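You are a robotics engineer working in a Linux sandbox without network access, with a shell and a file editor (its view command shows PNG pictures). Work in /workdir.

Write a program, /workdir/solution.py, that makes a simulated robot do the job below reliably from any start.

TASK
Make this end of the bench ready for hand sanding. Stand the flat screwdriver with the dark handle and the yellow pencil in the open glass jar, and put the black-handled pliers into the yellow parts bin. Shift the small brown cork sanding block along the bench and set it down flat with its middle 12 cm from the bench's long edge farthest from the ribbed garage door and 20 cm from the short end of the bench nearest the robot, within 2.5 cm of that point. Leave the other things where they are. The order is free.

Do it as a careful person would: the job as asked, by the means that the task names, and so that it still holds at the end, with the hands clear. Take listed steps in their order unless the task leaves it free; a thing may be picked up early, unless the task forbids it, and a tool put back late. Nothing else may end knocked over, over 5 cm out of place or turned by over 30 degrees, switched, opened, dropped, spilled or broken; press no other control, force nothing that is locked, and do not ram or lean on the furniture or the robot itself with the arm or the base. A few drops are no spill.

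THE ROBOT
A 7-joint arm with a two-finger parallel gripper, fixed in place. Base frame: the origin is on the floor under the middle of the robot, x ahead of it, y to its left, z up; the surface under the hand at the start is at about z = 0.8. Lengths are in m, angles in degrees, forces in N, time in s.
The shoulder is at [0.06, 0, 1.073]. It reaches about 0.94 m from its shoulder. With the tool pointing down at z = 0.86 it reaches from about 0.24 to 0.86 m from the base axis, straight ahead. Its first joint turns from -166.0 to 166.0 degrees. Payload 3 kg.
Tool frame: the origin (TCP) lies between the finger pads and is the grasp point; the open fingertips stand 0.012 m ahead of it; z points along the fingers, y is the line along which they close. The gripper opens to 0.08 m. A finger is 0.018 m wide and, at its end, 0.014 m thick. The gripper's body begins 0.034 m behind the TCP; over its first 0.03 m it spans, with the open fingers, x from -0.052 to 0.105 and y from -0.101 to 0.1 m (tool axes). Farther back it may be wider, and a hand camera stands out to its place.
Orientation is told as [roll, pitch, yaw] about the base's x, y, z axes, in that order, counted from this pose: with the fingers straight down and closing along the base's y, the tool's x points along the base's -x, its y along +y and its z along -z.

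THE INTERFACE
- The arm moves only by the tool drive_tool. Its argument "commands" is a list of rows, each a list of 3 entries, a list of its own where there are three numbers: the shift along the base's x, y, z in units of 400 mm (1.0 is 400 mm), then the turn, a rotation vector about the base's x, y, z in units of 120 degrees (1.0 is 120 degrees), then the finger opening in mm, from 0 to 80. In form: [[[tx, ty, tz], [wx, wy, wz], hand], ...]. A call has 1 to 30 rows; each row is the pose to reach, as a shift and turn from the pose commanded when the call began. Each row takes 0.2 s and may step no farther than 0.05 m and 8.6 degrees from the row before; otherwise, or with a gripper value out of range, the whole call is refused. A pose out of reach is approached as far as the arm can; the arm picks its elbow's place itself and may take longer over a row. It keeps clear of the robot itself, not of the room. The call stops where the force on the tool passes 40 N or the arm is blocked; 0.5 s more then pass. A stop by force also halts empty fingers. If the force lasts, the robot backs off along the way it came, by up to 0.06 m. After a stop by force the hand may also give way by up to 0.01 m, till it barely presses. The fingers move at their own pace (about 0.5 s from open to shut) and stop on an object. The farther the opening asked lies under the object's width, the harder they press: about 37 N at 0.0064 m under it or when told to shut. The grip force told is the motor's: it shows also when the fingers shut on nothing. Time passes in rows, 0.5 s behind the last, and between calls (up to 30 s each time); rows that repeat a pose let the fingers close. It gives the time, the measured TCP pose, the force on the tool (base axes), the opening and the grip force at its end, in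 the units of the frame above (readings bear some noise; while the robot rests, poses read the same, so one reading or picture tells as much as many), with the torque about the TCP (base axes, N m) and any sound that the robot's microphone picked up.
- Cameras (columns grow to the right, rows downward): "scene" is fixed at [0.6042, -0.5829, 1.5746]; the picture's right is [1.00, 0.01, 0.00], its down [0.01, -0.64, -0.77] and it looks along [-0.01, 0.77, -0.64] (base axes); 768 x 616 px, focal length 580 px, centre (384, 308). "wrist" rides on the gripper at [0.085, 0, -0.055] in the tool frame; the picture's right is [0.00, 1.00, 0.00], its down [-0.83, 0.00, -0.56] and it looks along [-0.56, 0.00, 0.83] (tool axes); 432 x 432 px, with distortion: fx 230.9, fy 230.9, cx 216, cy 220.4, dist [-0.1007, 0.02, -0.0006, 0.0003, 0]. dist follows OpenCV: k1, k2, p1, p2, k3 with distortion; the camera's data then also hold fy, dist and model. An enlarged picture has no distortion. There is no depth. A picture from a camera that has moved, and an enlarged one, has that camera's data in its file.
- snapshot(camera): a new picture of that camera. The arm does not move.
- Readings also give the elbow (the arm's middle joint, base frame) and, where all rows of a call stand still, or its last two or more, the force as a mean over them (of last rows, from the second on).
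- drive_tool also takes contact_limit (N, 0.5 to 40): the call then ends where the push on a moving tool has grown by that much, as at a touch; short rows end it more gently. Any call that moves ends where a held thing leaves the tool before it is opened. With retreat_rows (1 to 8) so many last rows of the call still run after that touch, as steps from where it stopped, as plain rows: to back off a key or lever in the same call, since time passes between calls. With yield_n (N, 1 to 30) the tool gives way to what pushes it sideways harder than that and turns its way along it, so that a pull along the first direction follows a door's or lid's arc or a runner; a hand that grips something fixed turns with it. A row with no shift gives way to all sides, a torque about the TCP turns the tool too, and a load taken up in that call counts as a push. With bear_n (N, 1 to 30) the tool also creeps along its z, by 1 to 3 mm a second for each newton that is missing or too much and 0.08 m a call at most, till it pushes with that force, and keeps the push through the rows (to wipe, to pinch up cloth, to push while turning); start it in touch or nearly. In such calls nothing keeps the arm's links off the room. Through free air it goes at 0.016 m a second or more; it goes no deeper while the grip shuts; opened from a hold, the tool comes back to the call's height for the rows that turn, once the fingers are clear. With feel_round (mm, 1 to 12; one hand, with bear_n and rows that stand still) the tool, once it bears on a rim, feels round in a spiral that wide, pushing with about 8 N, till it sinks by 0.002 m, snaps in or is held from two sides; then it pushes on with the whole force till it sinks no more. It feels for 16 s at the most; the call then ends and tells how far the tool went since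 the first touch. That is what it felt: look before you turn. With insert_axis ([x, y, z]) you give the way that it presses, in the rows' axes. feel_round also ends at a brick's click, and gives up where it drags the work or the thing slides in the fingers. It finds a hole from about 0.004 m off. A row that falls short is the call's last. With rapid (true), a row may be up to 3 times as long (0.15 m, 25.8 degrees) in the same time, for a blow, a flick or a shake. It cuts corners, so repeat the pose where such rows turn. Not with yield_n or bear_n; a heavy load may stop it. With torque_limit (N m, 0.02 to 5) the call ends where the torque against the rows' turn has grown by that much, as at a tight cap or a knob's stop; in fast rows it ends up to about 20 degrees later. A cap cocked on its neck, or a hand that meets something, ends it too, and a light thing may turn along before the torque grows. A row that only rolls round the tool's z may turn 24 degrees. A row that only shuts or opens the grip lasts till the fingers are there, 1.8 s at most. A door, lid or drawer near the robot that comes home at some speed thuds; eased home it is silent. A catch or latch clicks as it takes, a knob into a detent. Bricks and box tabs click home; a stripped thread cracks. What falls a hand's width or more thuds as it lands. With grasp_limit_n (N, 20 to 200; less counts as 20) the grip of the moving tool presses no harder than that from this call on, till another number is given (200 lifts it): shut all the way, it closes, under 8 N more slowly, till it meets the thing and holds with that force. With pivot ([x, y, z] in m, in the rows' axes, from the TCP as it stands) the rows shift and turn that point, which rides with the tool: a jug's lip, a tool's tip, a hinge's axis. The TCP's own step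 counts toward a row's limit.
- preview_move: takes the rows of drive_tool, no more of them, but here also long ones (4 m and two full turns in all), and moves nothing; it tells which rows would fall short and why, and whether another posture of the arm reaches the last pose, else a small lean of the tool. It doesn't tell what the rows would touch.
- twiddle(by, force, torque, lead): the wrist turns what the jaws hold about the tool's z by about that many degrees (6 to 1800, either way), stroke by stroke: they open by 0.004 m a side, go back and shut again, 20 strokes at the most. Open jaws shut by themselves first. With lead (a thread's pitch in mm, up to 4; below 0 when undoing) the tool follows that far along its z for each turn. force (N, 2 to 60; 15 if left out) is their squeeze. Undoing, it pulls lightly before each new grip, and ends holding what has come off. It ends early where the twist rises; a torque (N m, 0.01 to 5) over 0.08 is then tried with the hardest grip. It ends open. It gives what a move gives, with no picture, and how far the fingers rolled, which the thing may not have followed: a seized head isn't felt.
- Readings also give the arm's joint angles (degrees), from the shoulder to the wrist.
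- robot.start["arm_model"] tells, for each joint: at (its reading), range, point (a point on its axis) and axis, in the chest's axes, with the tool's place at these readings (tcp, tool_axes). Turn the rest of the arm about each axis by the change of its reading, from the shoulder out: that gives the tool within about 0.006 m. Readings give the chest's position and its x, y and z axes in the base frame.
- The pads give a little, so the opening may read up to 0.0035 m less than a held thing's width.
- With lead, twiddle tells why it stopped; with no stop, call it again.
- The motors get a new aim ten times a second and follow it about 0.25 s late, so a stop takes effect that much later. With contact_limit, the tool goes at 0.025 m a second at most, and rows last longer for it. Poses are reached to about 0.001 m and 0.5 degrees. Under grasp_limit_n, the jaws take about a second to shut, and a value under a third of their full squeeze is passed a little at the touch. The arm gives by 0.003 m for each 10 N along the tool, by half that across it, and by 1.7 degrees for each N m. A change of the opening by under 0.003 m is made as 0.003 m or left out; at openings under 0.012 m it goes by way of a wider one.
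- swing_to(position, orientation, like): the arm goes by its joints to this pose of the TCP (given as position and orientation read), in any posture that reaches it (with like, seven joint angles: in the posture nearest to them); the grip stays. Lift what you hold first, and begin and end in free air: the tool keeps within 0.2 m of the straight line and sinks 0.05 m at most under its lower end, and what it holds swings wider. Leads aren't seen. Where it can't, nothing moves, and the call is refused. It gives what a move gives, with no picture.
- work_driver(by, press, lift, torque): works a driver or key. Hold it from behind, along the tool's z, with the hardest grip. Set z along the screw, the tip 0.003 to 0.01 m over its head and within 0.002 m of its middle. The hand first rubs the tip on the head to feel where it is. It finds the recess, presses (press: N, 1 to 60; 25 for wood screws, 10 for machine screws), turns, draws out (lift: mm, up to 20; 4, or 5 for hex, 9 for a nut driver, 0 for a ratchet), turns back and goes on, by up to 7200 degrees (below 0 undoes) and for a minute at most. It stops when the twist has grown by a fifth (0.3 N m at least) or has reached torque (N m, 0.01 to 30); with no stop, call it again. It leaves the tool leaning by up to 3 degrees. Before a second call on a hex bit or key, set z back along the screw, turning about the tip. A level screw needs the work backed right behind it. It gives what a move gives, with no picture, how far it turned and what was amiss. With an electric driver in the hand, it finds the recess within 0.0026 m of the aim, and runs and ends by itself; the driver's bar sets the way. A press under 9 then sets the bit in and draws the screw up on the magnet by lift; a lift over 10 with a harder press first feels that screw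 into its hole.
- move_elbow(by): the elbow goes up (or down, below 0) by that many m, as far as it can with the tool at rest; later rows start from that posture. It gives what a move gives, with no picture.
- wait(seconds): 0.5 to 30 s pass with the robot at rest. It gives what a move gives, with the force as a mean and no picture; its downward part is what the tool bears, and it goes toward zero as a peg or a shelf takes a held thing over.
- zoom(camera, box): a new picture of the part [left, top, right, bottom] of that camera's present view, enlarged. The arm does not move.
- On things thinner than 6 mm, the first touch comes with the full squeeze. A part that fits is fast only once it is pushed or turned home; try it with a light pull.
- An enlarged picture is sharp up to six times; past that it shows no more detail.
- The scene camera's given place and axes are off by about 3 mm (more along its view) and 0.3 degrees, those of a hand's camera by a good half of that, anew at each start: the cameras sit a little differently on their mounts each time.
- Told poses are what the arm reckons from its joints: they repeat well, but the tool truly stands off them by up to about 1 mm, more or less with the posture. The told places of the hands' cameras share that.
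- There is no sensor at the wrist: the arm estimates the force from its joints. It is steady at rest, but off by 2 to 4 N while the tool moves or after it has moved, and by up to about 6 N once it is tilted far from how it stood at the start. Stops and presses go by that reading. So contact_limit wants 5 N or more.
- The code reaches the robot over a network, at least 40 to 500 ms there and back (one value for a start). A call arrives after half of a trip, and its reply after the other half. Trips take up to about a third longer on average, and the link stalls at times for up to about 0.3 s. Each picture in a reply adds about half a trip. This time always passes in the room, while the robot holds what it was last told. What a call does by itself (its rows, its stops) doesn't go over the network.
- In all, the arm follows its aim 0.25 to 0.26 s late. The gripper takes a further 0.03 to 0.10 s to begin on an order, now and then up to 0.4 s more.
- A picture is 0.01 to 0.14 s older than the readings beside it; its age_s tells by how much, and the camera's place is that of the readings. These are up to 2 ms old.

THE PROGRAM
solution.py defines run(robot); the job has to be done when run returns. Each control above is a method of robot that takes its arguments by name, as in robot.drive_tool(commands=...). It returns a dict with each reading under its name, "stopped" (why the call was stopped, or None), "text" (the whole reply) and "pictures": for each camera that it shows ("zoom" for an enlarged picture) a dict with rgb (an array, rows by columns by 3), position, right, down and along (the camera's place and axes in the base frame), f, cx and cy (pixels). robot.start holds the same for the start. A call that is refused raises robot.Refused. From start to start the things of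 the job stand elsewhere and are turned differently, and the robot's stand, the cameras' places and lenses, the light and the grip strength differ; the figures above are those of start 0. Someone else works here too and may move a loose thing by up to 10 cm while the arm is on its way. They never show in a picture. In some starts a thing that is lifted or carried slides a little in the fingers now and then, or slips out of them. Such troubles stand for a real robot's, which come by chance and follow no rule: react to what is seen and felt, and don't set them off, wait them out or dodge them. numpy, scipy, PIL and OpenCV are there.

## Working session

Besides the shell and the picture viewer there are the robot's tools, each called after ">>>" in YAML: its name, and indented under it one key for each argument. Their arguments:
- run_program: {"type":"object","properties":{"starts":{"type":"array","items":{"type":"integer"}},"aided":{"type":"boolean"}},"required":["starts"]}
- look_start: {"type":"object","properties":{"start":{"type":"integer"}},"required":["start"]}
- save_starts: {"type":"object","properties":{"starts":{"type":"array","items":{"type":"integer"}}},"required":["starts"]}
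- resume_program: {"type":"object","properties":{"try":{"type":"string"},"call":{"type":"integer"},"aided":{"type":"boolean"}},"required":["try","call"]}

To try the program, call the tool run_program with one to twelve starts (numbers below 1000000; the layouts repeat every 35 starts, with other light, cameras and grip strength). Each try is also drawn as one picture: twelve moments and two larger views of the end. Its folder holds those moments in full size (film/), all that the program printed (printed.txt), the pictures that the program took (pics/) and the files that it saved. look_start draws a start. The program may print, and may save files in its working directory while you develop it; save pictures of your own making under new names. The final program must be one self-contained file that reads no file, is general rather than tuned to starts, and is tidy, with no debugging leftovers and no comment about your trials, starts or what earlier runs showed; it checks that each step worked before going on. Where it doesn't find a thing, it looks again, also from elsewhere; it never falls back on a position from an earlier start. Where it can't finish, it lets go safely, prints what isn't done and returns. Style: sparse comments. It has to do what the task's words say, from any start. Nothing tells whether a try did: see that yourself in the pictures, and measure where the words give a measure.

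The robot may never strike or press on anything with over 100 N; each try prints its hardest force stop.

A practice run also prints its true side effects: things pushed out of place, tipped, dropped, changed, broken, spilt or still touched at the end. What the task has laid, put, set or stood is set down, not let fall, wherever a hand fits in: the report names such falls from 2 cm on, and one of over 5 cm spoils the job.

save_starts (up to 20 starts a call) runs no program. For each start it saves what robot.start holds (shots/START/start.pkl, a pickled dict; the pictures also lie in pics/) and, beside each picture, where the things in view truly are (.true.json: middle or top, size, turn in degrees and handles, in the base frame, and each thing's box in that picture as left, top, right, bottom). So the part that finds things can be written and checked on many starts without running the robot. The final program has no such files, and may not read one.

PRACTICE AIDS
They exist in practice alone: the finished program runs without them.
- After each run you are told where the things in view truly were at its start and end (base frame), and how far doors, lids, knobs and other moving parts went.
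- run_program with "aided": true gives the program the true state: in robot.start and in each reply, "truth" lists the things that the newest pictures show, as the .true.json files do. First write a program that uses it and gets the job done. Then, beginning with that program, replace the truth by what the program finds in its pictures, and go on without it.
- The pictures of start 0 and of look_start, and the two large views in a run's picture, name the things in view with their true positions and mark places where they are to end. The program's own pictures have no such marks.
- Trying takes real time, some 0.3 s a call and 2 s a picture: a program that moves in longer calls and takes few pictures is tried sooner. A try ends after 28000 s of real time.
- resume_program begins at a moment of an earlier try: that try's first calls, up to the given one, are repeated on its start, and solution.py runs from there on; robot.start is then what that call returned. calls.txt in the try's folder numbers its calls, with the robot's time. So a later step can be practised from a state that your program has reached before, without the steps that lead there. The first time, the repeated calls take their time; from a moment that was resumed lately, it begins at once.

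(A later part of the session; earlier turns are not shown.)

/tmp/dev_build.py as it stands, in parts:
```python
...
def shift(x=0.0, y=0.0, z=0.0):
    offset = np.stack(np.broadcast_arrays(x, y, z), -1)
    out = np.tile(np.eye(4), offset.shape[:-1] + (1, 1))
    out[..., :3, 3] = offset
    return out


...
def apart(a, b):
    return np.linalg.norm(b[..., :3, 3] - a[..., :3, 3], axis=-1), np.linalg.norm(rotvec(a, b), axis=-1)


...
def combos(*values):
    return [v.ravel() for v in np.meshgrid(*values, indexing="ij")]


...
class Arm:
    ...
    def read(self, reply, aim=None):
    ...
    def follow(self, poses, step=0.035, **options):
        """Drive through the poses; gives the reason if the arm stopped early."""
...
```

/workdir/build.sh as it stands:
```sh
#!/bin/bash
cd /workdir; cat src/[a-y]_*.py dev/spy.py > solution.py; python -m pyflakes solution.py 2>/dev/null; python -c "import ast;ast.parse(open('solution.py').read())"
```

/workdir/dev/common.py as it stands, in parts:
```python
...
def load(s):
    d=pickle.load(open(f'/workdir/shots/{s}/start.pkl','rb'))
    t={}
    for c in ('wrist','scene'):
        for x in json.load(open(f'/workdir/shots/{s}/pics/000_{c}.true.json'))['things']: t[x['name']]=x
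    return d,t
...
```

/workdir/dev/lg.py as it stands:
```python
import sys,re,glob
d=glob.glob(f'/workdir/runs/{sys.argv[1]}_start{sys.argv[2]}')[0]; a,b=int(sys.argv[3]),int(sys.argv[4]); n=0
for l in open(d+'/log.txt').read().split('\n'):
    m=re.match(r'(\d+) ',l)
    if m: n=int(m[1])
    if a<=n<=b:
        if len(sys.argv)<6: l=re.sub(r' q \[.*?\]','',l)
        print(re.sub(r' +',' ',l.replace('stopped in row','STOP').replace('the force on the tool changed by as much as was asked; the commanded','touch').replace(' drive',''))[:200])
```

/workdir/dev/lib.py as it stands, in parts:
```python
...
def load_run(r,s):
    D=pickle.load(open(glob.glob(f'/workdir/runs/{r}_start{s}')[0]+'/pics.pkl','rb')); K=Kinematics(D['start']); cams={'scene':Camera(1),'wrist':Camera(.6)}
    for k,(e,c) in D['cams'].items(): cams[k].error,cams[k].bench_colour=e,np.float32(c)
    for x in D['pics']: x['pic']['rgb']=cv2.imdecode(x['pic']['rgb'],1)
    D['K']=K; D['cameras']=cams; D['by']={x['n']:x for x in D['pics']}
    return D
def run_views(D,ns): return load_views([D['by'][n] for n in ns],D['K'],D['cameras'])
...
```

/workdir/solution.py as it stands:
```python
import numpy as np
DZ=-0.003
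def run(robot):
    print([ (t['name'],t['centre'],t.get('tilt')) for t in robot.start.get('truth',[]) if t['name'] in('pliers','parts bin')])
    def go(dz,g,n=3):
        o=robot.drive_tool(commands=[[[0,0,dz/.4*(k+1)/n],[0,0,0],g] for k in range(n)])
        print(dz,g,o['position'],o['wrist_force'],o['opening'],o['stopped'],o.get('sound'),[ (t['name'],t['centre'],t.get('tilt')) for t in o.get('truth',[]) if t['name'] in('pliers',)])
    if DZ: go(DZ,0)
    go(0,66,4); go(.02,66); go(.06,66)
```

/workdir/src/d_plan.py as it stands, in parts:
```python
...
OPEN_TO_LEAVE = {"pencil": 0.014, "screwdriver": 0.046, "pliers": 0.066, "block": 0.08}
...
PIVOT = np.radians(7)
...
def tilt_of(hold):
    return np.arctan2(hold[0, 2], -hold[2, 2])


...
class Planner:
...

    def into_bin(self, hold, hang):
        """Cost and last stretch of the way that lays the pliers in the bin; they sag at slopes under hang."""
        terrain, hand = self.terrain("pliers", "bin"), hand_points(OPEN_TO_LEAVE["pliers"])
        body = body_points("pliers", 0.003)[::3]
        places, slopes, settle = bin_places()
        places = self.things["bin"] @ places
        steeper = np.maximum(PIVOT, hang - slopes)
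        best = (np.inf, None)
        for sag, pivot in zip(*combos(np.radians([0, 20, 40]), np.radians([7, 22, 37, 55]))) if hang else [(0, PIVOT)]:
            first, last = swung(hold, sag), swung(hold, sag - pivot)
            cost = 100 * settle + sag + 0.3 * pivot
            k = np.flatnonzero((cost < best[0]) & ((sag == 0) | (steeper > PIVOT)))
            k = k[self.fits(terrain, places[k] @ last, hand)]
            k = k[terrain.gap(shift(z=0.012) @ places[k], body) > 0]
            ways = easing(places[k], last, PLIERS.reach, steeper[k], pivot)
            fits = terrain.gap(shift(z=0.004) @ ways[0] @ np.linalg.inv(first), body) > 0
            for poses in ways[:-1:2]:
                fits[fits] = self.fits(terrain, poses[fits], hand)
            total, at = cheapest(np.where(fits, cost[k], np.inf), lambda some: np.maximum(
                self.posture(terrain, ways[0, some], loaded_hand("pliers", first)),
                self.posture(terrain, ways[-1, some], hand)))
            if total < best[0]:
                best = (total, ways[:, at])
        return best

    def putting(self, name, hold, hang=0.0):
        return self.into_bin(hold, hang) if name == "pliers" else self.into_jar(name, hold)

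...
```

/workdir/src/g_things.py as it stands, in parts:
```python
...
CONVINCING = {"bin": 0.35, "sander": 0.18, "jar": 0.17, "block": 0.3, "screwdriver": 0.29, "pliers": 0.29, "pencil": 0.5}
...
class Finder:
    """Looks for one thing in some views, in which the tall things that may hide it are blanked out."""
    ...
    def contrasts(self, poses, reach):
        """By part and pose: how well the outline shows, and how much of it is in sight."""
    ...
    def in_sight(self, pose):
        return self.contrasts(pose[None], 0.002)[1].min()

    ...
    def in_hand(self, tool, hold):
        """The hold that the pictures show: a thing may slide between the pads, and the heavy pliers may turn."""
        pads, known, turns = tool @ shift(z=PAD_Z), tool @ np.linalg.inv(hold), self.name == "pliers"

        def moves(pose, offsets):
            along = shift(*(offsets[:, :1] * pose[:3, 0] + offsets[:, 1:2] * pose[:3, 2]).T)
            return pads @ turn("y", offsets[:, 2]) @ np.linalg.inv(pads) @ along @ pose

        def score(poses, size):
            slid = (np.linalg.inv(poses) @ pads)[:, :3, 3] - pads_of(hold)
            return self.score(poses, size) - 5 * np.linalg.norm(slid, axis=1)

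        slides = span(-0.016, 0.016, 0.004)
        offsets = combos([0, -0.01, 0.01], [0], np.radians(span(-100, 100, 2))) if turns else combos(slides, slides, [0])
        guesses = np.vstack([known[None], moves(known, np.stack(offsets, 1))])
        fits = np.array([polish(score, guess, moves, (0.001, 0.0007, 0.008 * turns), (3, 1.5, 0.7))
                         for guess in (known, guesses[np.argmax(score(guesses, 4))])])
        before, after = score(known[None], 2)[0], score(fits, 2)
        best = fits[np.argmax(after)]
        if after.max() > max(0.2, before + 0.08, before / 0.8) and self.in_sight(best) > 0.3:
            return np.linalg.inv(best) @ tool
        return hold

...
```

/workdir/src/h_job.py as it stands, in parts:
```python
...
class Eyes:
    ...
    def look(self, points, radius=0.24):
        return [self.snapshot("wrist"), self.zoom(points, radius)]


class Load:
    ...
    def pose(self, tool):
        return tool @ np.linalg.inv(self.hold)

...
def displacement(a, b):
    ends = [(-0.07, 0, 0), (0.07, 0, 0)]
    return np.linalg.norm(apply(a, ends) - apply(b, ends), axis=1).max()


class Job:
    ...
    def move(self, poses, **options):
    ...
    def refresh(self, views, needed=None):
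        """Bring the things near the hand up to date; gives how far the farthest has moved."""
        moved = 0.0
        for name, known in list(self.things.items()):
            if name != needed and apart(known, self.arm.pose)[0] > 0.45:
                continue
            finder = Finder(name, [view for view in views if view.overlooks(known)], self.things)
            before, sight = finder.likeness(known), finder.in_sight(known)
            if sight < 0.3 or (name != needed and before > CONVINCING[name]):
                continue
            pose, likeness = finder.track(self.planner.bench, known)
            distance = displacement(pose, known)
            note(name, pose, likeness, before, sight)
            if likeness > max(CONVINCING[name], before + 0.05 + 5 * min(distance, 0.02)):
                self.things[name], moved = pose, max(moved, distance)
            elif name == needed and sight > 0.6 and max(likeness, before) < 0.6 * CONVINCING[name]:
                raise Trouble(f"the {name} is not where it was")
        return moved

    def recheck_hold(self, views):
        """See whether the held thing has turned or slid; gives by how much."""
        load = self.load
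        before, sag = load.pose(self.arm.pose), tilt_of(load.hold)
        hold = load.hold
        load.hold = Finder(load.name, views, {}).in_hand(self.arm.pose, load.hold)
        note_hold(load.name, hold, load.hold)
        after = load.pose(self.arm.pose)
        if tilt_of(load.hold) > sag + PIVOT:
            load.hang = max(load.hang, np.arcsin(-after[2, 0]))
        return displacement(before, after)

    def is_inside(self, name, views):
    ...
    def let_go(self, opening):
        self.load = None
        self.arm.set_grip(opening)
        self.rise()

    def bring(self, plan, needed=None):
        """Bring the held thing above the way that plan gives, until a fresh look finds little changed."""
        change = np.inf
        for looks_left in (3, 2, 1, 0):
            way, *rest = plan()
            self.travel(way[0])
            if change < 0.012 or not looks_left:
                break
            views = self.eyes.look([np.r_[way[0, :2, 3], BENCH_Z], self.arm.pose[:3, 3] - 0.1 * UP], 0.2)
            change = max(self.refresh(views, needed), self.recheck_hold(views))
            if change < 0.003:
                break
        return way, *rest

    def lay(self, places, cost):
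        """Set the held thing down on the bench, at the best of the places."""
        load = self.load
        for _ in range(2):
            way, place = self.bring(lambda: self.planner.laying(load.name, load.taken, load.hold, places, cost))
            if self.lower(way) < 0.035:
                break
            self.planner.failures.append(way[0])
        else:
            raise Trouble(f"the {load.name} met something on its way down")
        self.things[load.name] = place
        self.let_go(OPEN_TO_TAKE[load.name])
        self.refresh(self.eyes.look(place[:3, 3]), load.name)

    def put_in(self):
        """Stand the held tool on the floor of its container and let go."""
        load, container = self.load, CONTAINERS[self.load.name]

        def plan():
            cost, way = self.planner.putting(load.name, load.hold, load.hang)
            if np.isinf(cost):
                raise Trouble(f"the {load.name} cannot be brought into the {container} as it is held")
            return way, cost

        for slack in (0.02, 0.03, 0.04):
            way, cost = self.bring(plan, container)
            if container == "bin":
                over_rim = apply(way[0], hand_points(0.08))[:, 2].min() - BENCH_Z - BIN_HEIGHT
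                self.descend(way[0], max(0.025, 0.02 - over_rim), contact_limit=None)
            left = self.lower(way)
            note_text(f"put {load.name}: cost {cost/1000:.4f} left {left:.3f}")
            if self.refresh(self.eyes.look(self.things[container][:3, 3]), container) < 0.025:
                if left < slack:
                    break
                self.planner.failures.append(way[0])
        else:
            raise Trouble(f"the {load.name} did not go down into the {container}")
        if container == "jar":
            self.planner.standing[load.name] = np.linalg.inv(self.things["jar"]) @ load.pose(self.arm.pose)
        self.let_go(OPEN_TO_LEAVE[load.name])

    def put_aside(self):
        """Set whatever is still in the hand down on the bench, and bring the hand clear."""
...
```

View /workdir/v.png

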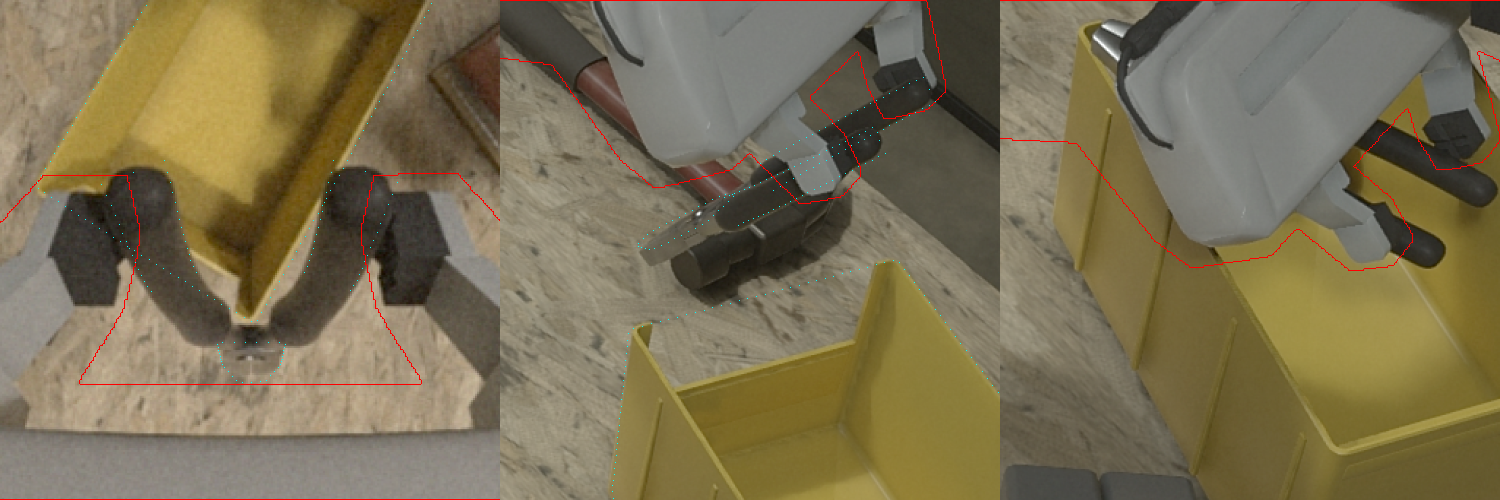

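```bash
cd /workdir && cp -r src /tmp/src_023 && python - <<'E'
def sub(p,a,b):
    s=open(p).read(); assert s.count(a)==1,(p,a,s.count(a)); open(p,'w').write(s.replace(a,b))
g,h,d='src/g_things.py','src/h_job.py','src/d_plan.py'
sub(g,'''        if after.max() > max(0.2, before + 0.08, before / 0.8) and self.in_sight(best) > 0.3:
''','''        sight = self.contrasts(best[None], 0.002)[1][:1 if turns else None].min()  # the palm may hide the pliers' head
        if after.max() > max(0.2, before + 0.08, before / 0.8) and sight > 0.3:
''')
sub(h,'before > CONVINCING[name]):','before > CONVINCING[name] * min(sight, 1)):')
sub(h,'''        before, sag = load.pose(self.arm.pose), tilt_of(load.hold)
''','''        before, sag, hang = load.pose(self.arm.pose), tilt_of(load.hold), load.hang
''')
sub(h,'''        if tilt_of(load.hold) > sag + PIVOT:
            load.hang = max(load.hang, np.arcsin(-after[2, 0]))
        return displacement(before, after)
''','''        slope = max(0.0, np.arcsin(-after[2, 0]))
        load.hang = slope if tilt_of(load.hold) > sag + PIVOT else min(hang, slope)
        return max(displacement(before, after), 0.1 * (hang - load.hang))

    def is_caught(self, views):
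        """Whether the nose of the held pliers has stayed well above the floor of the bin."""
        self.recheck_hold(views)
        return (self.load.pose(self.arm.pose) @ shift(PLIERS.reach))[2, 3] > BENCH_Z + 0.025
''')
sub(h,'''        """Bring the held thing above the way that plan gives, until a fresh look finds little changed."""
''','''        """Bring the held thing above the way that plan gives, until a fresh look finds little changed.

        plan is told whether it is asked for the first time, for then a look is sure to follow."""
''')
sub(h,"way, *rest = plan()","way, *rest = plan(np.isinf(change))")
sub(h,"self.bring(lambda: self.planner.laying","self.bring(lambda _: self.planner.laying")
sub(h,'''        def plan():
            cost, way = self.planner.putting(load.name, load.hold, load.hang)
''','''        def plan(first):
            cost, way = self.planner.putting(load.name, load.hold, load.hang, may_sag=first)
''')
sub(h,'''            if self.refresh(self.eyes.look(self.things[container][:3, 3]), container) < 0.025:
                if left < slack:
                    break
''','''            views = self.eyes.look(self.things[container][:3, 3])
            if self.refresh(views, container) < 0.025:
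                if left < slack and not (container == "bin" and self.is_caught(views)):
                    break
''')
sub(h,'''@ load.pose(self.arm.pose)
        self.let_go(OPEN_TO_LEAVE''','''@ load.pose(self.arm.pose)
        elif left > 0.003:  # after a touch the hand backs off, and the nose has to bear on the floor
            self.move([shift(z=-0.004) @ self.arm.pose], step=0.002)
        self.let_go(OPEN_TO_LEAVE''')
sub(d,"def into_bin(self, hold, hang):","def into_bin(self, hold, hang, may_sag):")
sub(d,'''        for sag, pivot in zip(*combos(np.radians([0, 20, 40]), np.radians([7, 22, 37, 55]))) if hang else [(0, PIVOT)]:
''','''        sags, pivots = ([0, 20, 40] if may_sag else [0], [7, 22, 37, 55]) if hang else ([0], [7])
        for sag, pivot in zip(*np.radians(combos(sags, pivots))):
''')
sub(d,'''    def putting(self, name, hold, hang=0.0):
        return self.into_bin(hold, hang) if''','''    def putting(self, name, hold, hang=0.0, may_sag=False):
        return self.into_bin(hold, hang, may_sag) if''')
E
./build.sh; cd dev; cat > t_caught.py <<'E'
from lib import *
import sys
for d in sorted(sum([glob.glob(f'/workdir/runs/{p}*') for p in ('013','014','017','022','023')],[]))[int(sys.argv[1])::2]:
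    r,s=d.split('/')[-1].split('_start')
    try: D=load_run(r,s)
    except Exception: continue
    o=[]
    for x in D['pics']:
        if x['cam']!='wrist' or not x['held'] or x['held'][0]!='pliers' or x['n']+1 not in D['by']: continue
        hold=x['held'][1]; h=Finder('pliers',run_views(D,[x['n'],x['n']+1]),{}).in_hand(x['pose'],hold)
        p=x['pose']@np.linalg.inv(h); low=x['pose'][2,3]<.98 and 'bin' in x['things'] and apart(x['pose'],x['things']['bin'])[0]<.22
        t=x['truth'].get('pliers'); e=''
        if t: e=' e%.0f/%.0f'%tuple(1000*np.linalg.norm(q[:3,3]-t['centre']) for q in (x['pose']@np.linalg.inv(hold),p))
        if low or h is not hold: o.append(f"{x['n']}:{np.degrees(tilt_of(h)-tilt_of(hold)):+.0f}{e}"+(' NOSE %.0f'%(1000*((p@shift(PLIERS.reach))[2,3]-.8)) if low else ''))
    print(r,s,' | '.join(o),flush=True)
E
(python t_caught.py 0 > /tmp/c0 & python t_caught.py 1 > /tmp/c1; wait); sort /tmp/c0 /tmp/c1
```

```text
013 74 92:+0 e11/11 NOSE -8
013 76 119:-1 e8/9 | 126:-8 e13/9 NOSE 8
013 77 88:-2 e10/10 | 92:-5 e11/9 NOSE 8
013 82 65:+0 e9/9 NOSE 2
013 83 91:-3 e8/9 | 105:+0 e10/10 NOSE 12 | 117:+0 e9/9 NOSE 6
013 84 94:+0 e8/8 NOSE 1
013 85 96:+0 e9/9 NOSE -5
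013 86 146:+0 e8/7 | 150:+0 e12/12 NOSE -4
013 88 116:-2 e8/9 | 120:+2 e12/9
013 89 64:-9 e11/7 NOSE 10
013 90 95:-9 e10/8 NOSE 13
014 87 145:-10 e12/9 NOSE 13
014 91 65:-8 e9/7 NOSE 7
017 100 73:+15 e20/9 | 84:-22 e26/9 NOSE 7
017 101 111:+8 e9/7 | 121:-17 e26/8 NOSE -1
017 102 67:+39 e21/9 | 96:-2 e9/9 | 102:+1 e9/8 | 109:-7 e11/8 NOSE 7
017 103 64:+51 e62/14 | 78:-40 e48/17 NOSE 15
017 92 78:+0 e10/10 NOSE -8
017 93 107:+0 e13/13 NOSE -8
017 94 78:-3 e8/8 | 88:-7 e12/8 NOSE 7
017 95 120:-4 e8/8 | 133:-5 e10/7 NOSE 6
017 96 
017 97 97:+2 e8/7 | 102:+4 e9/8 | 109:+0 e9/9 NOSE 2
017 98 77:+0 e12/12 NOSE -4
017 99 92:-4 e9/9 | 126:+0 e10/10 NOSE -7
022 96 115:-3 e7/8 | 123:-5 e10/8 NOSE 8
022 97 91:+4 e11/8 | 101:-5 e11/8 NOSE 6
023 104 108:+0 NOSE 2
023 105 111:-5 | 120:+0 NOSE 3
023 106 119:-7 NOSE 8
023 107 120:+7 | 130:-9 NOSE 7
023 108 121:+1 | 130:-6 NOSE 6
023 109 66:+0 NOSE -8
023 110 61:+7 | 70:+0 NOSE -8
023 111 88:-4 | 116:+0 | 126:-9 NOSE 6
023 112 86:-2 | 89:-3 | 97:-7 NOSE 9
023 113 58:+51 | 68:-51 NOSE -2
023 114 136:-14 NOSE 12
023 115 91:+11 | 105:-58 NOSE 136 | 110:-43 | 120:-48 NOSE 100 | 125:-44 | 136:-55 NOSE 114 | 141:-34 | 191:-5 NOSE 6
```

```bash
cd /workdir && sed -i 's/\[2, 3\] > BENCH_Z + 0.025$/[2, 3] > BENCH_Z + 0.03/' src/h_job.py && grep -n "BENCH_Z + 0.03$" src/h_job.py && ./build.sh
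```

```text
227:        return (self.load.pose(self.arm.pose) @ shift(PLIERS.reach))[2, 3] > BENCH_Z + 0.03
```

>>> run_program:
  starts: [108,115,113,103]
  aided: true

```text
start 108: the program ran to its end; ended at 408 s after 223 calls; force stops 0; side effects: none; picture: runs/026_start108/film.png
truly, at the start (base frame, m): flat screwdriver middle [0.562, -0.048, 0.813], turned -78.0 degrees; brush jar middle [0.628, 0.297, 0.879], turned 36.0 degrees; pencil middle [0.622, 0.07, 0.804], turned -32.0 degrees; pliers middle [0.627, -0.229, 0.808], turned -149.0 degrees; parts bin middle [0.901, 0.196, 0.862], turned -153.0 degrees; sanding block middle [0.364, -0.005, 0.815], turned -45.0 degrees; bench top top [0.127, 0.75, 0.8], turned -45.0 degrees
truly, at the end (base frame, m): flat screwdriver middle [0.627, 0.297, 0.904], turned 134.0 degrees; brush jar middle [0.629, 0.297, 0.879], turned 36.0 degrees; pencil middle [0.621, 0.295, 0.872], turned 117.0 degrees; pliers middle [0.926, 0.185, 0.812], turned 142.0 degrees; parts bin middle [0.903, 0.194, 0.862], turned -152.0 degrees; sanding block middle [0.636, -0.184, 0.815], turned -45.0 degrees; bench top top [0.127, 0.75, 0.8], turned -45.0 degrees; sheet sander switch middle [0.844, -0.093, 0.969], slid to 0.0 (shut 0.0, open 0.01); rear paper clamp middle [0.829, -0.165, 0.819], turned to -0.0 degrees (shut 0.0, open 70.0); sheet sander middle [0.845, -0.102, 0.883], turned 97.0 degrees; front paper clamp middle [0.807, 0.015, 0.819], turned to -0.0 degrees (shut 0.0, open 70.0)
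truly, parts that move: sheet sander switch slides from 0 (shut) to 10 (open) mm: 0 at the start, 0 to 0 on the way, 0 at the end; rear paper clamp turns from 0 (shut) to 70 (open) degrees: -0 at the start, -0 to -0 on the way, -0 at the end; front paper clamp turns from 0 (shut) to 70 (open) degrees: -0 at the start, -0 to -0 on the way, -0 at the end
screwdriver: the screwdriver slipped out of the fingers

start 115: the program ran to its end; ended at 441 s after 199 calls; force stops 0; side effects: none; picture: runs/026_start115/film.png
truly, at the start (base frame, m): flat screwdriver middle [0.527, -0.012, 0.813], turned -78.0 degrees; brush jar middle [0.581, 0.33, 0.879], turned 15.0 degrees; pencil middle [0.587, 0.105, 0.804], turned -32.0 degrees; pliers middle [0.593, -0.254, 0.808], turned -65.0 degrees; parts bin middle [0.906, 0.221, 0.862], turned -148.0 degrees; sanding block middle [0.402, -0.051, 0.815], turned -45.0 degrees; bench top top [0.092, 0.785, 0.8], turned -45.0 degrees
truly, at the end (base frame, m): flat screwdriver middle [0.555, 0.356, 0.962], turned 135.0 degrees; brush jar middle [0.581, 0.33, 0.879], turned 14.0 degrees; pencil middle [0.573, 0.328, 0.872], turned 90.0 degrees; pliers middle [0.924, 0.203, 0.812], turned 155.0 degrees; parts bin middle [0.907, 0.219, 0.862], turned -149.0 degrees; sanding block middle [0.6, -0.148, 0.815], turned -45.0 degrees; bench top top [0.092, 0.785, 0.8], turned -45.0 degrees; sheet sander switch middle [0.809, -0.057, 0.969], slid to 0.0 (shut 0.0, open 0.01); rear paper clamp middle [0.794, -0.129, 0.819], turned to -0.0 degrees (shut 0.0, open 70.0); sheet sander middle [0.81, -0.066, 0.883], turned 97.0 degrees; front paper clamp middle [0.771, 0.05, 0.819], turned to -0.0 degrees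 (shut 0.0, open 70.0)
truly, parts that move: sheet sander switch slides from 0 (shut) to 10 (open) mm: 0 at the start, 0 to 0 on the way, 0 at the end; rear paper clamp turns from 0 (shut) to 70 (open) degrees: -0 at the start, -0 to -0 on the way, -0 at the end; front paper clamp turns from 0 (shut) to 70 (open) degrees: -0 at the start, -0 to -0 on the way, -0 at the end
screwdriver: cannot see the screwdriver in the jar
screwdriver: found no way to bring the screwdriver into the jar

start 113: the program ran to its end; ended at 236 s after 130 calls; force stops 0; side effects: none; picture: runs/026_start113/film.png
truly, at the start (base frame, m): flat screwdriver middle [0.447, 0.357, 0.813], turned -168.0 degrees; brush jar middle [0.819, 0.24, 0.879], turned 95.0 degrees; pencil middle [0.564, 0.297, 0.804], turned -122.0 degrees; pliers middle [0.282, 0.218, 0.808], turned -144.0 degrees; parts bin middle [0.737, -0.082, 0.862], turned 56.0 degrees; sanding block middle [0.523, 0.518, 0.815], turned -135.0 degrees; bench top top [1.244, 0.792, 0.8], turned -135.0 degrees; sheet sander switch middle [0.402, 0.075, 0.969], slid to 0.0 (shut 0.0, open 0.01); sheet sander middle [0.393, 0.074, 0.883], turned 7.0 degrees
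truly, at the end (base frame, m): flat screwdriver middle [0.809, 0.254, 0.911], turned -54.0 degrees; brush jar middle [0.819, 0.24, 0.879], turned 95.0 degrees; pencil middle [0.827, 0.234, 0.872], turned -98.0 degrees; pliers middle [0.732, -0.092, 0.812], turned -35.0 degrees; parts bin middle [0.739, -0.085, 0.862], turned 55.0 degrees; sanding block middle [0.311, 0.284, 0.815], turned -135.0 degrees; bench top top [1.244, 0.792, 0.8], turned -135.0 degrees; rear paper clamp middle [0.33, 0.09, 0.819], turned to -0.0 degrees (shut 0.0, open 70.0); sheet sander middle [0.393, 0.074, 0.883], turned 7.0 degrees; front paper clamp middle [0.51, 0.112, 0.819], turned to -0.0 degrees (shut 0.0, open 70.0)
truly, parts that move: sheet sander switch slides from 0 (shut) to 10 (open) mm: 0 at the start, 0 to 0 on the way, 0 at the end; front paper clamp turns from 0 (shut) to 70 (open) degrees: -0 at the start, -0 to -0 on the way, -0 at the end; rear paper clamp turns from 0 (shut) to 70 (open) degrees: -0 at the start, -0 to -0 on the way, -0 at the end

start 103: the program ran to its end; ended at 291 s after 160 calls; force stops 0; side effects: none; picture: runs/026_start103/film.png
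truly, at the start (base frame, m): flat screwdriver middle [0.114, 0.619, 0.813], turned -123.0 degrees; brush jar middle [0.459, 0.831, 0.879], turned 51.0 degrees; pencil middle [0.239, 0.659, 0.804], turned -77.0 degrees; pliers middle [0.049, 0.333, 0.808], turned -63.0 degrees; parts bin middle [0.681, 0.508, 0.862], turned -58.0 degrees; sanding block middle [0.115, 0.836, 0.815], turned -90.0 degrees; sheet sander switch middle [0.281, 0.387, 0.969], slid to 0.0 (shut 0.0, open 0.01); sheet sander middle [0.275, 0.38, 0.883], turned 52.0 degrees
truly, at the end (base frame, m): flat screwdriver middle [0.459, 0.834, 0.904], turned 30.0 degrees; brush jar middle [0.459, 0.831, 0.879], turned 51.0 degrees; pencil middle [0.451, 0.834, 0.865], turned -9.0 degrees; parts bin middle [0.684, 0.507, 0.862], turned -59.0 degrees; sanding block middle [0.07, 0.47, 0.815], turned 90.0 degrees; rear paper clamp middle [0.22, 0.347, 0.819], turned to -0.0 degrees (shut 0.0, open 70.0); sheet sander middle [0.275, 0.38, 0.883], turned 52.0 degrees; front paper clamp middle [0.331, 0.49, 0.819], turned to -0.0 degrees (shut 0.0, open 70.0)
truly, parts that move: sheet sander switch slides from 0 (shut) to 10 (open) mm: 0 at the start, 0 to 0 on the way, 0 at the end; front paper clamp turns from 0 (shut) to 70 (open) degrees: -0 at the start, -0 to -0 on the way, -0 at the end; rear paper clamp turns from 0 (shut) to 70 (open) degrees: -0 at the start, -0 to -0 on the way, -0 at the end
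pliers: the pliers slipped out of the fingers
```

```bash
cd /workdir/dev && python sum.py 026; python lg.py 026 115 104 175 | cut -c1-170
```

```text
026_start103 SURVEY T:pen P (g5 l1) C 0.78 T:pli 
    ##57  op 0.0 pliers t1 inhand [-120.    7.  126.] stopped in row 8: the held thing left the tool; the commanded pose is now the measured one 
    
    !!58 PRINT pliers: the pliers slipped out of the fingers
    ASIDE SURVEY T:pli {86 [46 0 52] 42 -> [ 5 0 72] 82} P <95 parts bin 3> (g6 l1) {96 [ 5 0 72] 82 -> [61 0 38] 26} [drop 40 t1] C 0.046 T:scr P (g2 l0) C 0.58 T:blo L {150 [ 7 -0 17] -30 -> [ 7 -0 15] -30}  cpu 50 MB 228
026_start108 SURVEY T:pen L T:pen P {61 [35 0 52] 45 -> [34 0 56] 45} (g1 l1) C 0.71 T:pli L T:pli P {119 [-62  0 25] 165 -> [-62  0 22] 167} (g8 l13) {126 [-62  0 22] 167 -> [-64  0 20] 171} <129 pliers 39> <129 parts bin 3> C 0.069 T:scr 
    ##147  op 0.0215 screwdriver t5 inhand [ 22.  -4. 117.] stopped in row 4: the held thing left the tool; the commanded pose is now the measured one 
    
    !!148 PRINT screwdriver: the screwdriver slipped out of the fingers
    ASIDE SURVEY T:scr P (g1 l0) C 0.1 0.39 T:blo L  cpu 51 MB 244
026_start113 SURVEY T:pen P (g3 l1) C 0.59 T:pli {57 [45 -0 52] 42 -> [ 7 -0 70] 80} P <64 parts bin 4> (g6 l0) {65 [ 7 -0 70] 80 -> [44 -0 53] 44} [drop 46 t1] C 0.037 T:scr P (g2 l1) C 0.2 0.48 T:blo L  cpu 33 MB 228
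026_start115 SURVEY T:pen L T:pen P (g1 l1) C 0.72 T:pli P (g8 l0) {95 [-66  0  5] -180 -> [-64  0 -1] -173} [drop 65 t1] C 0.152 T:scr P <118 brush jar 4> (g1 l1) <122 brush jar 4> <125 brush jar 3> C 0.1 0.18 0.14 
    !!133 PRINT screwdriver: cannot see the screwdriver in the jar
    ASIDE SURVEY T:scr 
    !!145 PRINT screwdriver: found no way to bring the screwdriver into the jar
    ASIDE SURVEY C 0.15 0.26 T:blo {180 [-3 0 17] -165 -> [-10  0 38] -165} L  cpu 54 MB 244
106 246.7 [0.509, 0.066, 0.876] F -0.5 op 0.0504 
 see screwdriver [ 0.525 -0.009 0.812] -78 err [-2. 3.] [0.61 0.61 2.4 ]
109 251.1 [0.509, 0.066, 0.827] F 1.5 op 0.0504 
110 253.3 [0.509, 0.066, 0.816] F 1.0 op 0.0504 
 see screwdriver [ 0.526 -0.011 0.812] -78 err [-1. 1.] [0.48 0.48 1.74]
113 257.6 [0.509, 0.066, 0.816] F 1.1 op 0.0312 
114 259.1 [0.508, 0.066, 0.834] F -1.4 op 0.0312 screwdriver t3 inhand [68. -1. 42.] 
115 261.9 [0.508, 0.066, 0.997] F -2.2 op 0.031 screwdriver t6 inhand [66. 0. 46.] 
 hold screwdriver [65. 0. 41.] 33 -> [65. 0. 41.] 33
== put_in cpu 30
118 269.4 [0.6, 0.312, 1.157] F 1.0 op 0.031 screwdriver t113 inhand [62. -0. 51.] 
 hold screwdriver [65. 0. 41.] 33 -> [65. 0. 41.] 33
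 MOVED brush jar [0.581, 0.33, 0.879] [0.578, 0.332, 0.881] 15.0 15.0 tilt 3
 MOVED pencil [0.573, 0.328, 0.872] [0.571, 0.33, 0.873] 91.0 91.0 tilt 154
121 278.2 [0.6, 0.311, 0.997] F 3.8 op 0.0312 screwdriver t156 inhand [13. 1. 79.] 
 MOVED pencil [0.571, 0.33, 0.873] [0.569, 0.332, 0.874] 91.0 91.0 tilt 153
122 280.9 [0.6, 0.311, 0.982] F 6.1 op 0.031 screwdriver t166 inhand [-1. 0. 80.] 
 put screwdriver: cost 0.0012 left 0.001
 see jar [0.574 0.335 0.8 ] 135 err [-2. 1.] [0.33 0.19 0.58]
 MOVED flat screwdriver [0.546, 0.365, 0.961] [0.551, 0.36, 0.962] 135.0 135.0 tilt 169
 MOVED brush jar [0.576, 0.334, 0.881] [0.579, 0.332, 0.88] 14.0 14.0 tilt 2
 MOVED pencil [0.569, 0.332, 0.874] [0.571, 0.33, 0.873] 91.0 91.0 tilt 155
125 284.6 [0.6, 0.31, 0.982] F 3.9 op 0.0462 
 MOVED flat screwdriver [0.551, 0.36, 0.962] [0.555, 0.356, 0.962] 135.0 135.0 tilt 170
 MOVED brush jar [0.579, 0.332, 0.88] [0.581, 0.33, 0.879] 14.0 14.0 tilt 0
 MOVED pencil [0.571, 0.33, 0.873] [0.573, 0.328, 0.872] 91.0 90.0 tilt 156
126 286.2 [0.599, 0.312, 0.998] F 0.0 op 0.0462 
127 288.6 [0.6, 0.311, 1.125] F 2.3 op 0.0462 
== confirm screwdriver cpu 30
 see screwdriver in jar [0.572 0.317 0.913] -174 err [ 17. -39.] [0.1]
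130 296.7 [0.571, 0.332, 1.21] F 0.0 op 0.0462 
 see jar [0.581 0.33 0.8 ] 135 err [0. 0.] [ 0.23 -0.05 1.68]
 see screwdriver in jar [0.605 0.326 0.9 ] 123 err [ 50. -30.] [0.18]
133 304.1 [0.543, 0.386, 1.204] F -0.2 op 0.0462 
 see screwdriver in jar [0.604 0.321 0.907] 117 err [ 49. -35.] [0.14]
PRINT screwdriver: cannot see the screwdriver in the jar
== put_aside cpu 31
== survey cpu 31
136 308.2 [0.673, 0.38, 1.205] F 0.9 op 0.0462 
139 313.5 [0.476, 0.153, 1.204] F 1.0 op 0.0462 
142 319.4 [0.823, 0.112, 1.184] F 0.5 op 0.0462 
145 326.3 [0.707, -0.216, 1.144] F 0.5 op 0.0462 
 see bin [0.906 0.218 0.8 ] -59 err [-1. -1.] [0.75]
 see sander [ 0.81 -0.067 0.8 ] 97 err [ 0. -1.] [0.52]
 see jar [0.581 0.331 0.8 ] 135 err [-0. 1.] [0.16]
 see block [ 0.401 -0.051 0.8 ] -45 err [-1. 0.] [0.89]
 see screwdriver [0.734 0.6 0.812] -49 err [179. 244.] [0.31]
== take screwdriver cpu 40
PRINT screwdriver: found no way to bring the screwdriver into the jar
== put_aside cpu 42
== survey cpu 42
148 339.3 [0.733, -0.12, 1.144] F 0.2 op 0.0502 
151 347.5 [0.793, 0.145, 1.168] F 1.1 op 0.0502 
152 350.3 [0.811, 0.227, 1.172] F -0.4 op 0.0502 
155 355.4 [0.478, 0.247, 1.205] F 1.6 op 0.0502 
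158 361.1 [0.682, 0.445, 1.145] F 1.6 op 0.0502 
 see bin [0.907 0.218 0.8 ] -59 err [-0. -1.] [0.74]
 see sander [ 0.81 -0.067 0.8 ] 97 err [ 0. -1.] [0.48]
 see jar [0.581 0.331 0.8 ] 135 err [-0. 1.] [0.2]
 see block [ 0.402 -0.051 0.8 ] -45 err [-0. -0.] [0.89]
 see screwdriver [0.715 0.615 0.812] -49 err [160. 259.] [0.22]
== confirm screwdriver cpu 52
 see screwdriver in jar [0.623 0.326 0.905] 83 err [ 68. -30.] [0.15]
163 378.8 [0.578, 0.329, 1.21] F -0.1 op 0.0502 
 see screwdriver in jar [0.587 0.336 0.911] 130 err [ 32. -20.] [0.26]
 see block [ 0.402 -0.051 0.8 ] -45 err [-0. -0.] [0.88 0.88 1.2 ]
== take block cpu 52
168 386.8 [0.401, -0.052, 0.993] F 0.3 op 0.0801 
 see block [ 0.402 -0.051 0.8 ] -45 err [-0. -0.] [0.88 0.88 2.03]
171 393.9 [0.401, -0.052, 0.878] F 1.2 op 0.0801 
 see block [ 0.402 -0.051 0.8 ] -45 err [-0. -0.] [0.91 0.91 1.81]
174 398.1 [0.402, -0.052, 0.83] F 1.4 op 0.0801 
175 400.4 [0.402, -0.052, 0.818] F 2.6 op 0.0801 
 see block [ 0.403 -0.051 0.8 ] -45 err [ 1. -0.] [0.84 0.85 1.04]
```

View /workdir/runs/026_start115/film.png

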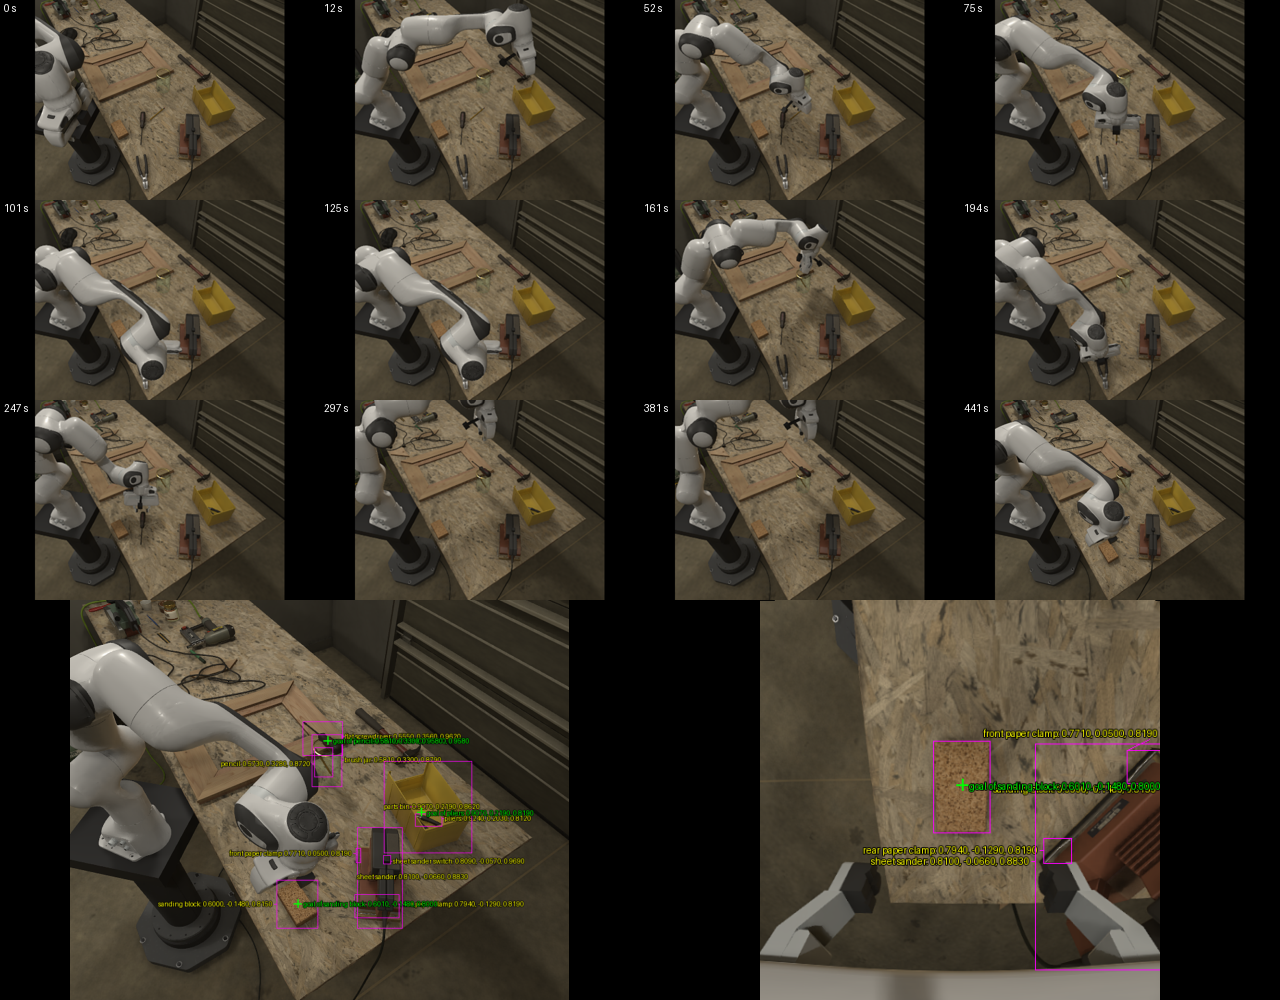

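```bash
cd /workdir/dev && python - <<'E'
from lib import *
D=load_run('026',115); print(D['by'][119]['truth']['flat screwdriver']); print(D['by'][119]['truth']['pencil'])
E
cat > t_turn.py <<'E'
from lib import *
TN={'pencil':'pencil','screwdriver':'flat screwdriver'}
def true_axis(t,name):
    return None
for d in sorted(sum([glob.glob(f'/workdir/runs/{p}*') for p in ('012','013','014','017','022','026')],[])):
    r,s=d.split('/')[-1].split('_start')
    try: D=pickle.load(open(d+'/pics.pkl','rb'))
    except Exception: continue
    o=[]
    for x in D['pics']:
        if x['cam']!='scene' or not x['held'] or x['held'][0] not in TN: continue
        name,hold=x['held']; t=x['truth'].get(TN[name])
        if not t or 'jar' not in x['things'] or np.linalg.norm((x['pose']-x['things']['jar'])[:2,3])>.13 or x['pose'][2,3]<1.03: continue
        p=x['pose']@np.linalg.inv(hold); e=p[:3,:3].T@(np.array(t['centre'])-p[:3,3])*1000
        o.append(f"{x['n']} {name[:3]} e{e.round().astype(int).tolist()} tilt {np.degrees(np.arccos(p[2,2])):.0f}/{t['tilt']} op{x['opening']*1000:.1f}")
    print(r,s,' | '.join(o))
E
python t_turn.py
```

```text
{'name': 'flat screwdriver', 'centre': [0.577, 0.334, 1.083], 'size': [0.215, 0.032, 0.032], 'yaw': 135.0, 'tilt': 113, 'foot_top_z': [0.978, 1.189]}
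{'name': 'pencil', 'centre': [0.573, 0.328, 0.872], 'size': [0.008, 0.007, 0.147], 'yaw': 91.0, 'tilt': 156, 'foot_top_z': [0.803, 0.941]}
012 70 90 pen e[-2, 0, 0] tilt 69/160 op5.9 | 173 scr e[2, 0, -7] tilt 106/109 op31.0 | 177 scr e[1, -1, -1] tilt 78/76 op31.0
012 71 76 pen e[-1, 0, 0] tilt 69/159 op6.5 | 329 scr e[8, 1, 7] tilt 78/72 op31.3 | 333 scr e[2, 1, 2] tilt 78/75 op31.3
012 72 60 pen e[1, 0, 0] tilt 69/159 op6.6 | 145 scr e[3, 2, 2] tilt 106/105 op31.2
012 73 62 pen e[1, 0, 0] tilt 69/159 op5.9 | 147 scr e[3, 0, 2] tilt 106/105 op31.1
012 74 61 pen e[0, 0, 0] tilt 73/163 op6.4 | 122 scr e[0, 1, -6] tilt 106/104 op31.1 | 125 scr e[-8, 1, -50] tilt 78/109 op31.1
012 75 35 pen e[1, 0, -1] tilt 69/159 op6.0 | 95 scr e[3, 1, 1] tilt 73/72 op31.2
012 78 34 pen e[-1, -1, 0] tilt 69/159 op6.5 | 90 scr e[1, 1, 1] tilt 78/77 op31.1
012 79 61 pen e[-1, -1, 0] tilt 69/159 op6.1 | 144 scr e[2, 1, 0] tilt 106/105 op31.0
012 80 62 pen e[1, -1, 0] tilt 69/159 op6.3 | 120 scr e[2, 1, 0] tilt 78/77 op31.2
012 81 62 pen e[0, -1, 0] tilt 69/159 op6.4
013 74 61 pen e[0, 1, 0] tilt 73/163 op6.2 | 117 scr e[-1, 0, 1] tilt 106/107 op30.8
013 76 61 pen e[0, -1, -2] tilt 78/171 op5.9 | 64 pen e[-1, 0, 3] tilt 78/171 op5.9 | 166 scr e[1, 0, 2] tilt 84/83 op31.1
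013 77 33 pen e[-1, 0, 0] tilt 69/159 op6.2 | 116 scr e[0, 2, 0] tilt 73/72 op31.2 | 120 scr e[-3, 1, 3] tilt 73/72 op31.2
013 82 33 pen e[1, 1, -1] tilt 69/159 op6.0 | 91 scr e[1, -2, 0] tilt 98/97 op31.0
013 83 62 pen e[3, -1, -1] tilt 69/165 op6.5 | 143 scr e[2, 1, 1] tilt 78/77 op31.2 | 146 scr e[2, 1, -9] tilt 78/77 op31.2
013 84 60 pen e[1, 0, 0] tilt 69/160 op5.9 | 122 scr e[2, 1, 0] tilt 78/77 op31.0
013 85 34 pen e[0, 1, -3] tilt 69/161 op6.0 | 37 pen e[0, 1, 0] tilt 69/161 op6.0 | 121 scr e[-1, 1, 1] tilt 106/105 op31.2 | 124 scr e[2, 0, -2] tilt 106/105 op31.2
013 86 60 pen e[-1, 1, 0] tilt 69/159 op6.2 | 174 scr e[0, -2, 0] tilt 78/77 op31.2
013 88 60 pen e[1, 0, 0] tilt 69/159 op6.5 | 163 scr e[1, 0, 0] tilt 106/105 op31.3
013 89 33 pen e[0, 2, 0] tilt 69/159 op6.2 | 91 scr e[3, 2, 1] tilt 78/77 op31.2 | 94 scr e[1, 2, -2] tilt 78/77 op31.2
013 90 62 pen e[1, 0, -1] tilt 69/159 op5.9 | 119 scr e[0, 0, 0] tilt 106/105 op31.2
014 87 86 pen e[4, 1, 0] tilt 69/159 op6.0 | 170 scr e[3, 0, 2] tilt 78/77 op31.0
014 91 34 pen e[0, 1, 1] tilt 69/159 op6.2 | 89 scr e[2, 1, -5] tilt 78/80 op30.9 | 92 scr e[1, 0, 0] tilt 78/80 op30.9
017 100 38 pen e[0, -1, 0] tilt 69/159 op6.6 | 41 pen e[-1, -1, 0] tilt 69/160 op6.6 | 113 scr e[-6, 0, -12] tilt 78/84 op31.2
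017 101 76 pen e[0, 1, -1] tilt 98/171 op5.9 | 79 pen e[0, 1, -1] tilt 78/169 op5.9 | 180 scr e[4, 0, 2] tilt 84/83 op30.7
017 102 36 pen e[2, 0, 2] tilt 69/159 op6.7 | 39 pen e[1, 0, 1] tilt 69/160 op6.7 | 136 scr e[8, 1, 2] tilt 79/78 op31.5
017 103 37 pen e[-1, 0, 0] tilt 70/159 op6.3 | 40 pen e[-1, 0, -1] tilt 78/168 op6.3 | 102 scr e[-1, -1, 1] tilt 98/97 op31.1
017 92 37 pen e[1, 1, 1] tilt 69/159 op5.9 | 105 scr e[3, 2, 2] tilt 84/83 op31.4
017 93 66 pen e[1, -1, 0] tilt 69/159 op5.8 | 135 scr e[4, 1, -2] tilt 106/101 op31.0
017 94 36 pen e[0, 1, 0] tilt 69/159 op6.5 | 39 pen e[0, 2, -1] tilt 69/159 op6.5 | 115 scr e[1, 0, 1] tilt 98/97 op31.3
017 95 36 pen e[1, 0, -1] tilt 69/159 op5.8 | 39 pen e[1, 0, 0] tilt 69/160 op5.8 | 157 scr e[3, 0, 0] tilt 105/104 op31.2
017 96 
017 97 37 pen e[0, 3, -1] tilt 69/159 op6.4 | 136 scr e[3, 0, 1] tilt 78/77 op31.4
017 98 34 pen e[3, 0, -2] tilt 69/161 op6.1 | 37 pen e[1, -2, -2] tilt 69/161 op6.1 | 106 scr e[5, -3, -11] tilt 84/89 op31.1
017 99 65 pen e[0, 1, 0] tilt 73/163 op6.6 | 150 scr e[0, -1, -15] tilt 90/98 op31.2
022 96 64 pen e[-3, 0, 1] tilt 69/159 op6.7 | 147 scr e[0, -1, 2] tilt 106/105 op31.2
022 97 35 pen e[1, 2, 0] tilt 69/159 op6.2 | 126 scr e[3, -1, 1] tilt 84/83 op31.4
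026 103 34 pen e[0, -1, 0] tilt 78/168 op6.3 | 121 scr e[-3, -2, -5] tilt 98/99 op31.1
026 108 63 pen e[1, 1, -2] tilt 69/160 op6.5 | 181 scr e[2, 1, -5] tilt 106/108 op31.1
026 113 34 pen e[1, 0, 0] tilt 69/159 op5.9 | 90 scr e[1, -1, 0] tilt 98/97 op31.2
026 115 62 pen e[-2, -1, -1] tilt 69/159 op6.4 | 120 scr e[4, 0, -10] tilt 106/113 op31.0
```

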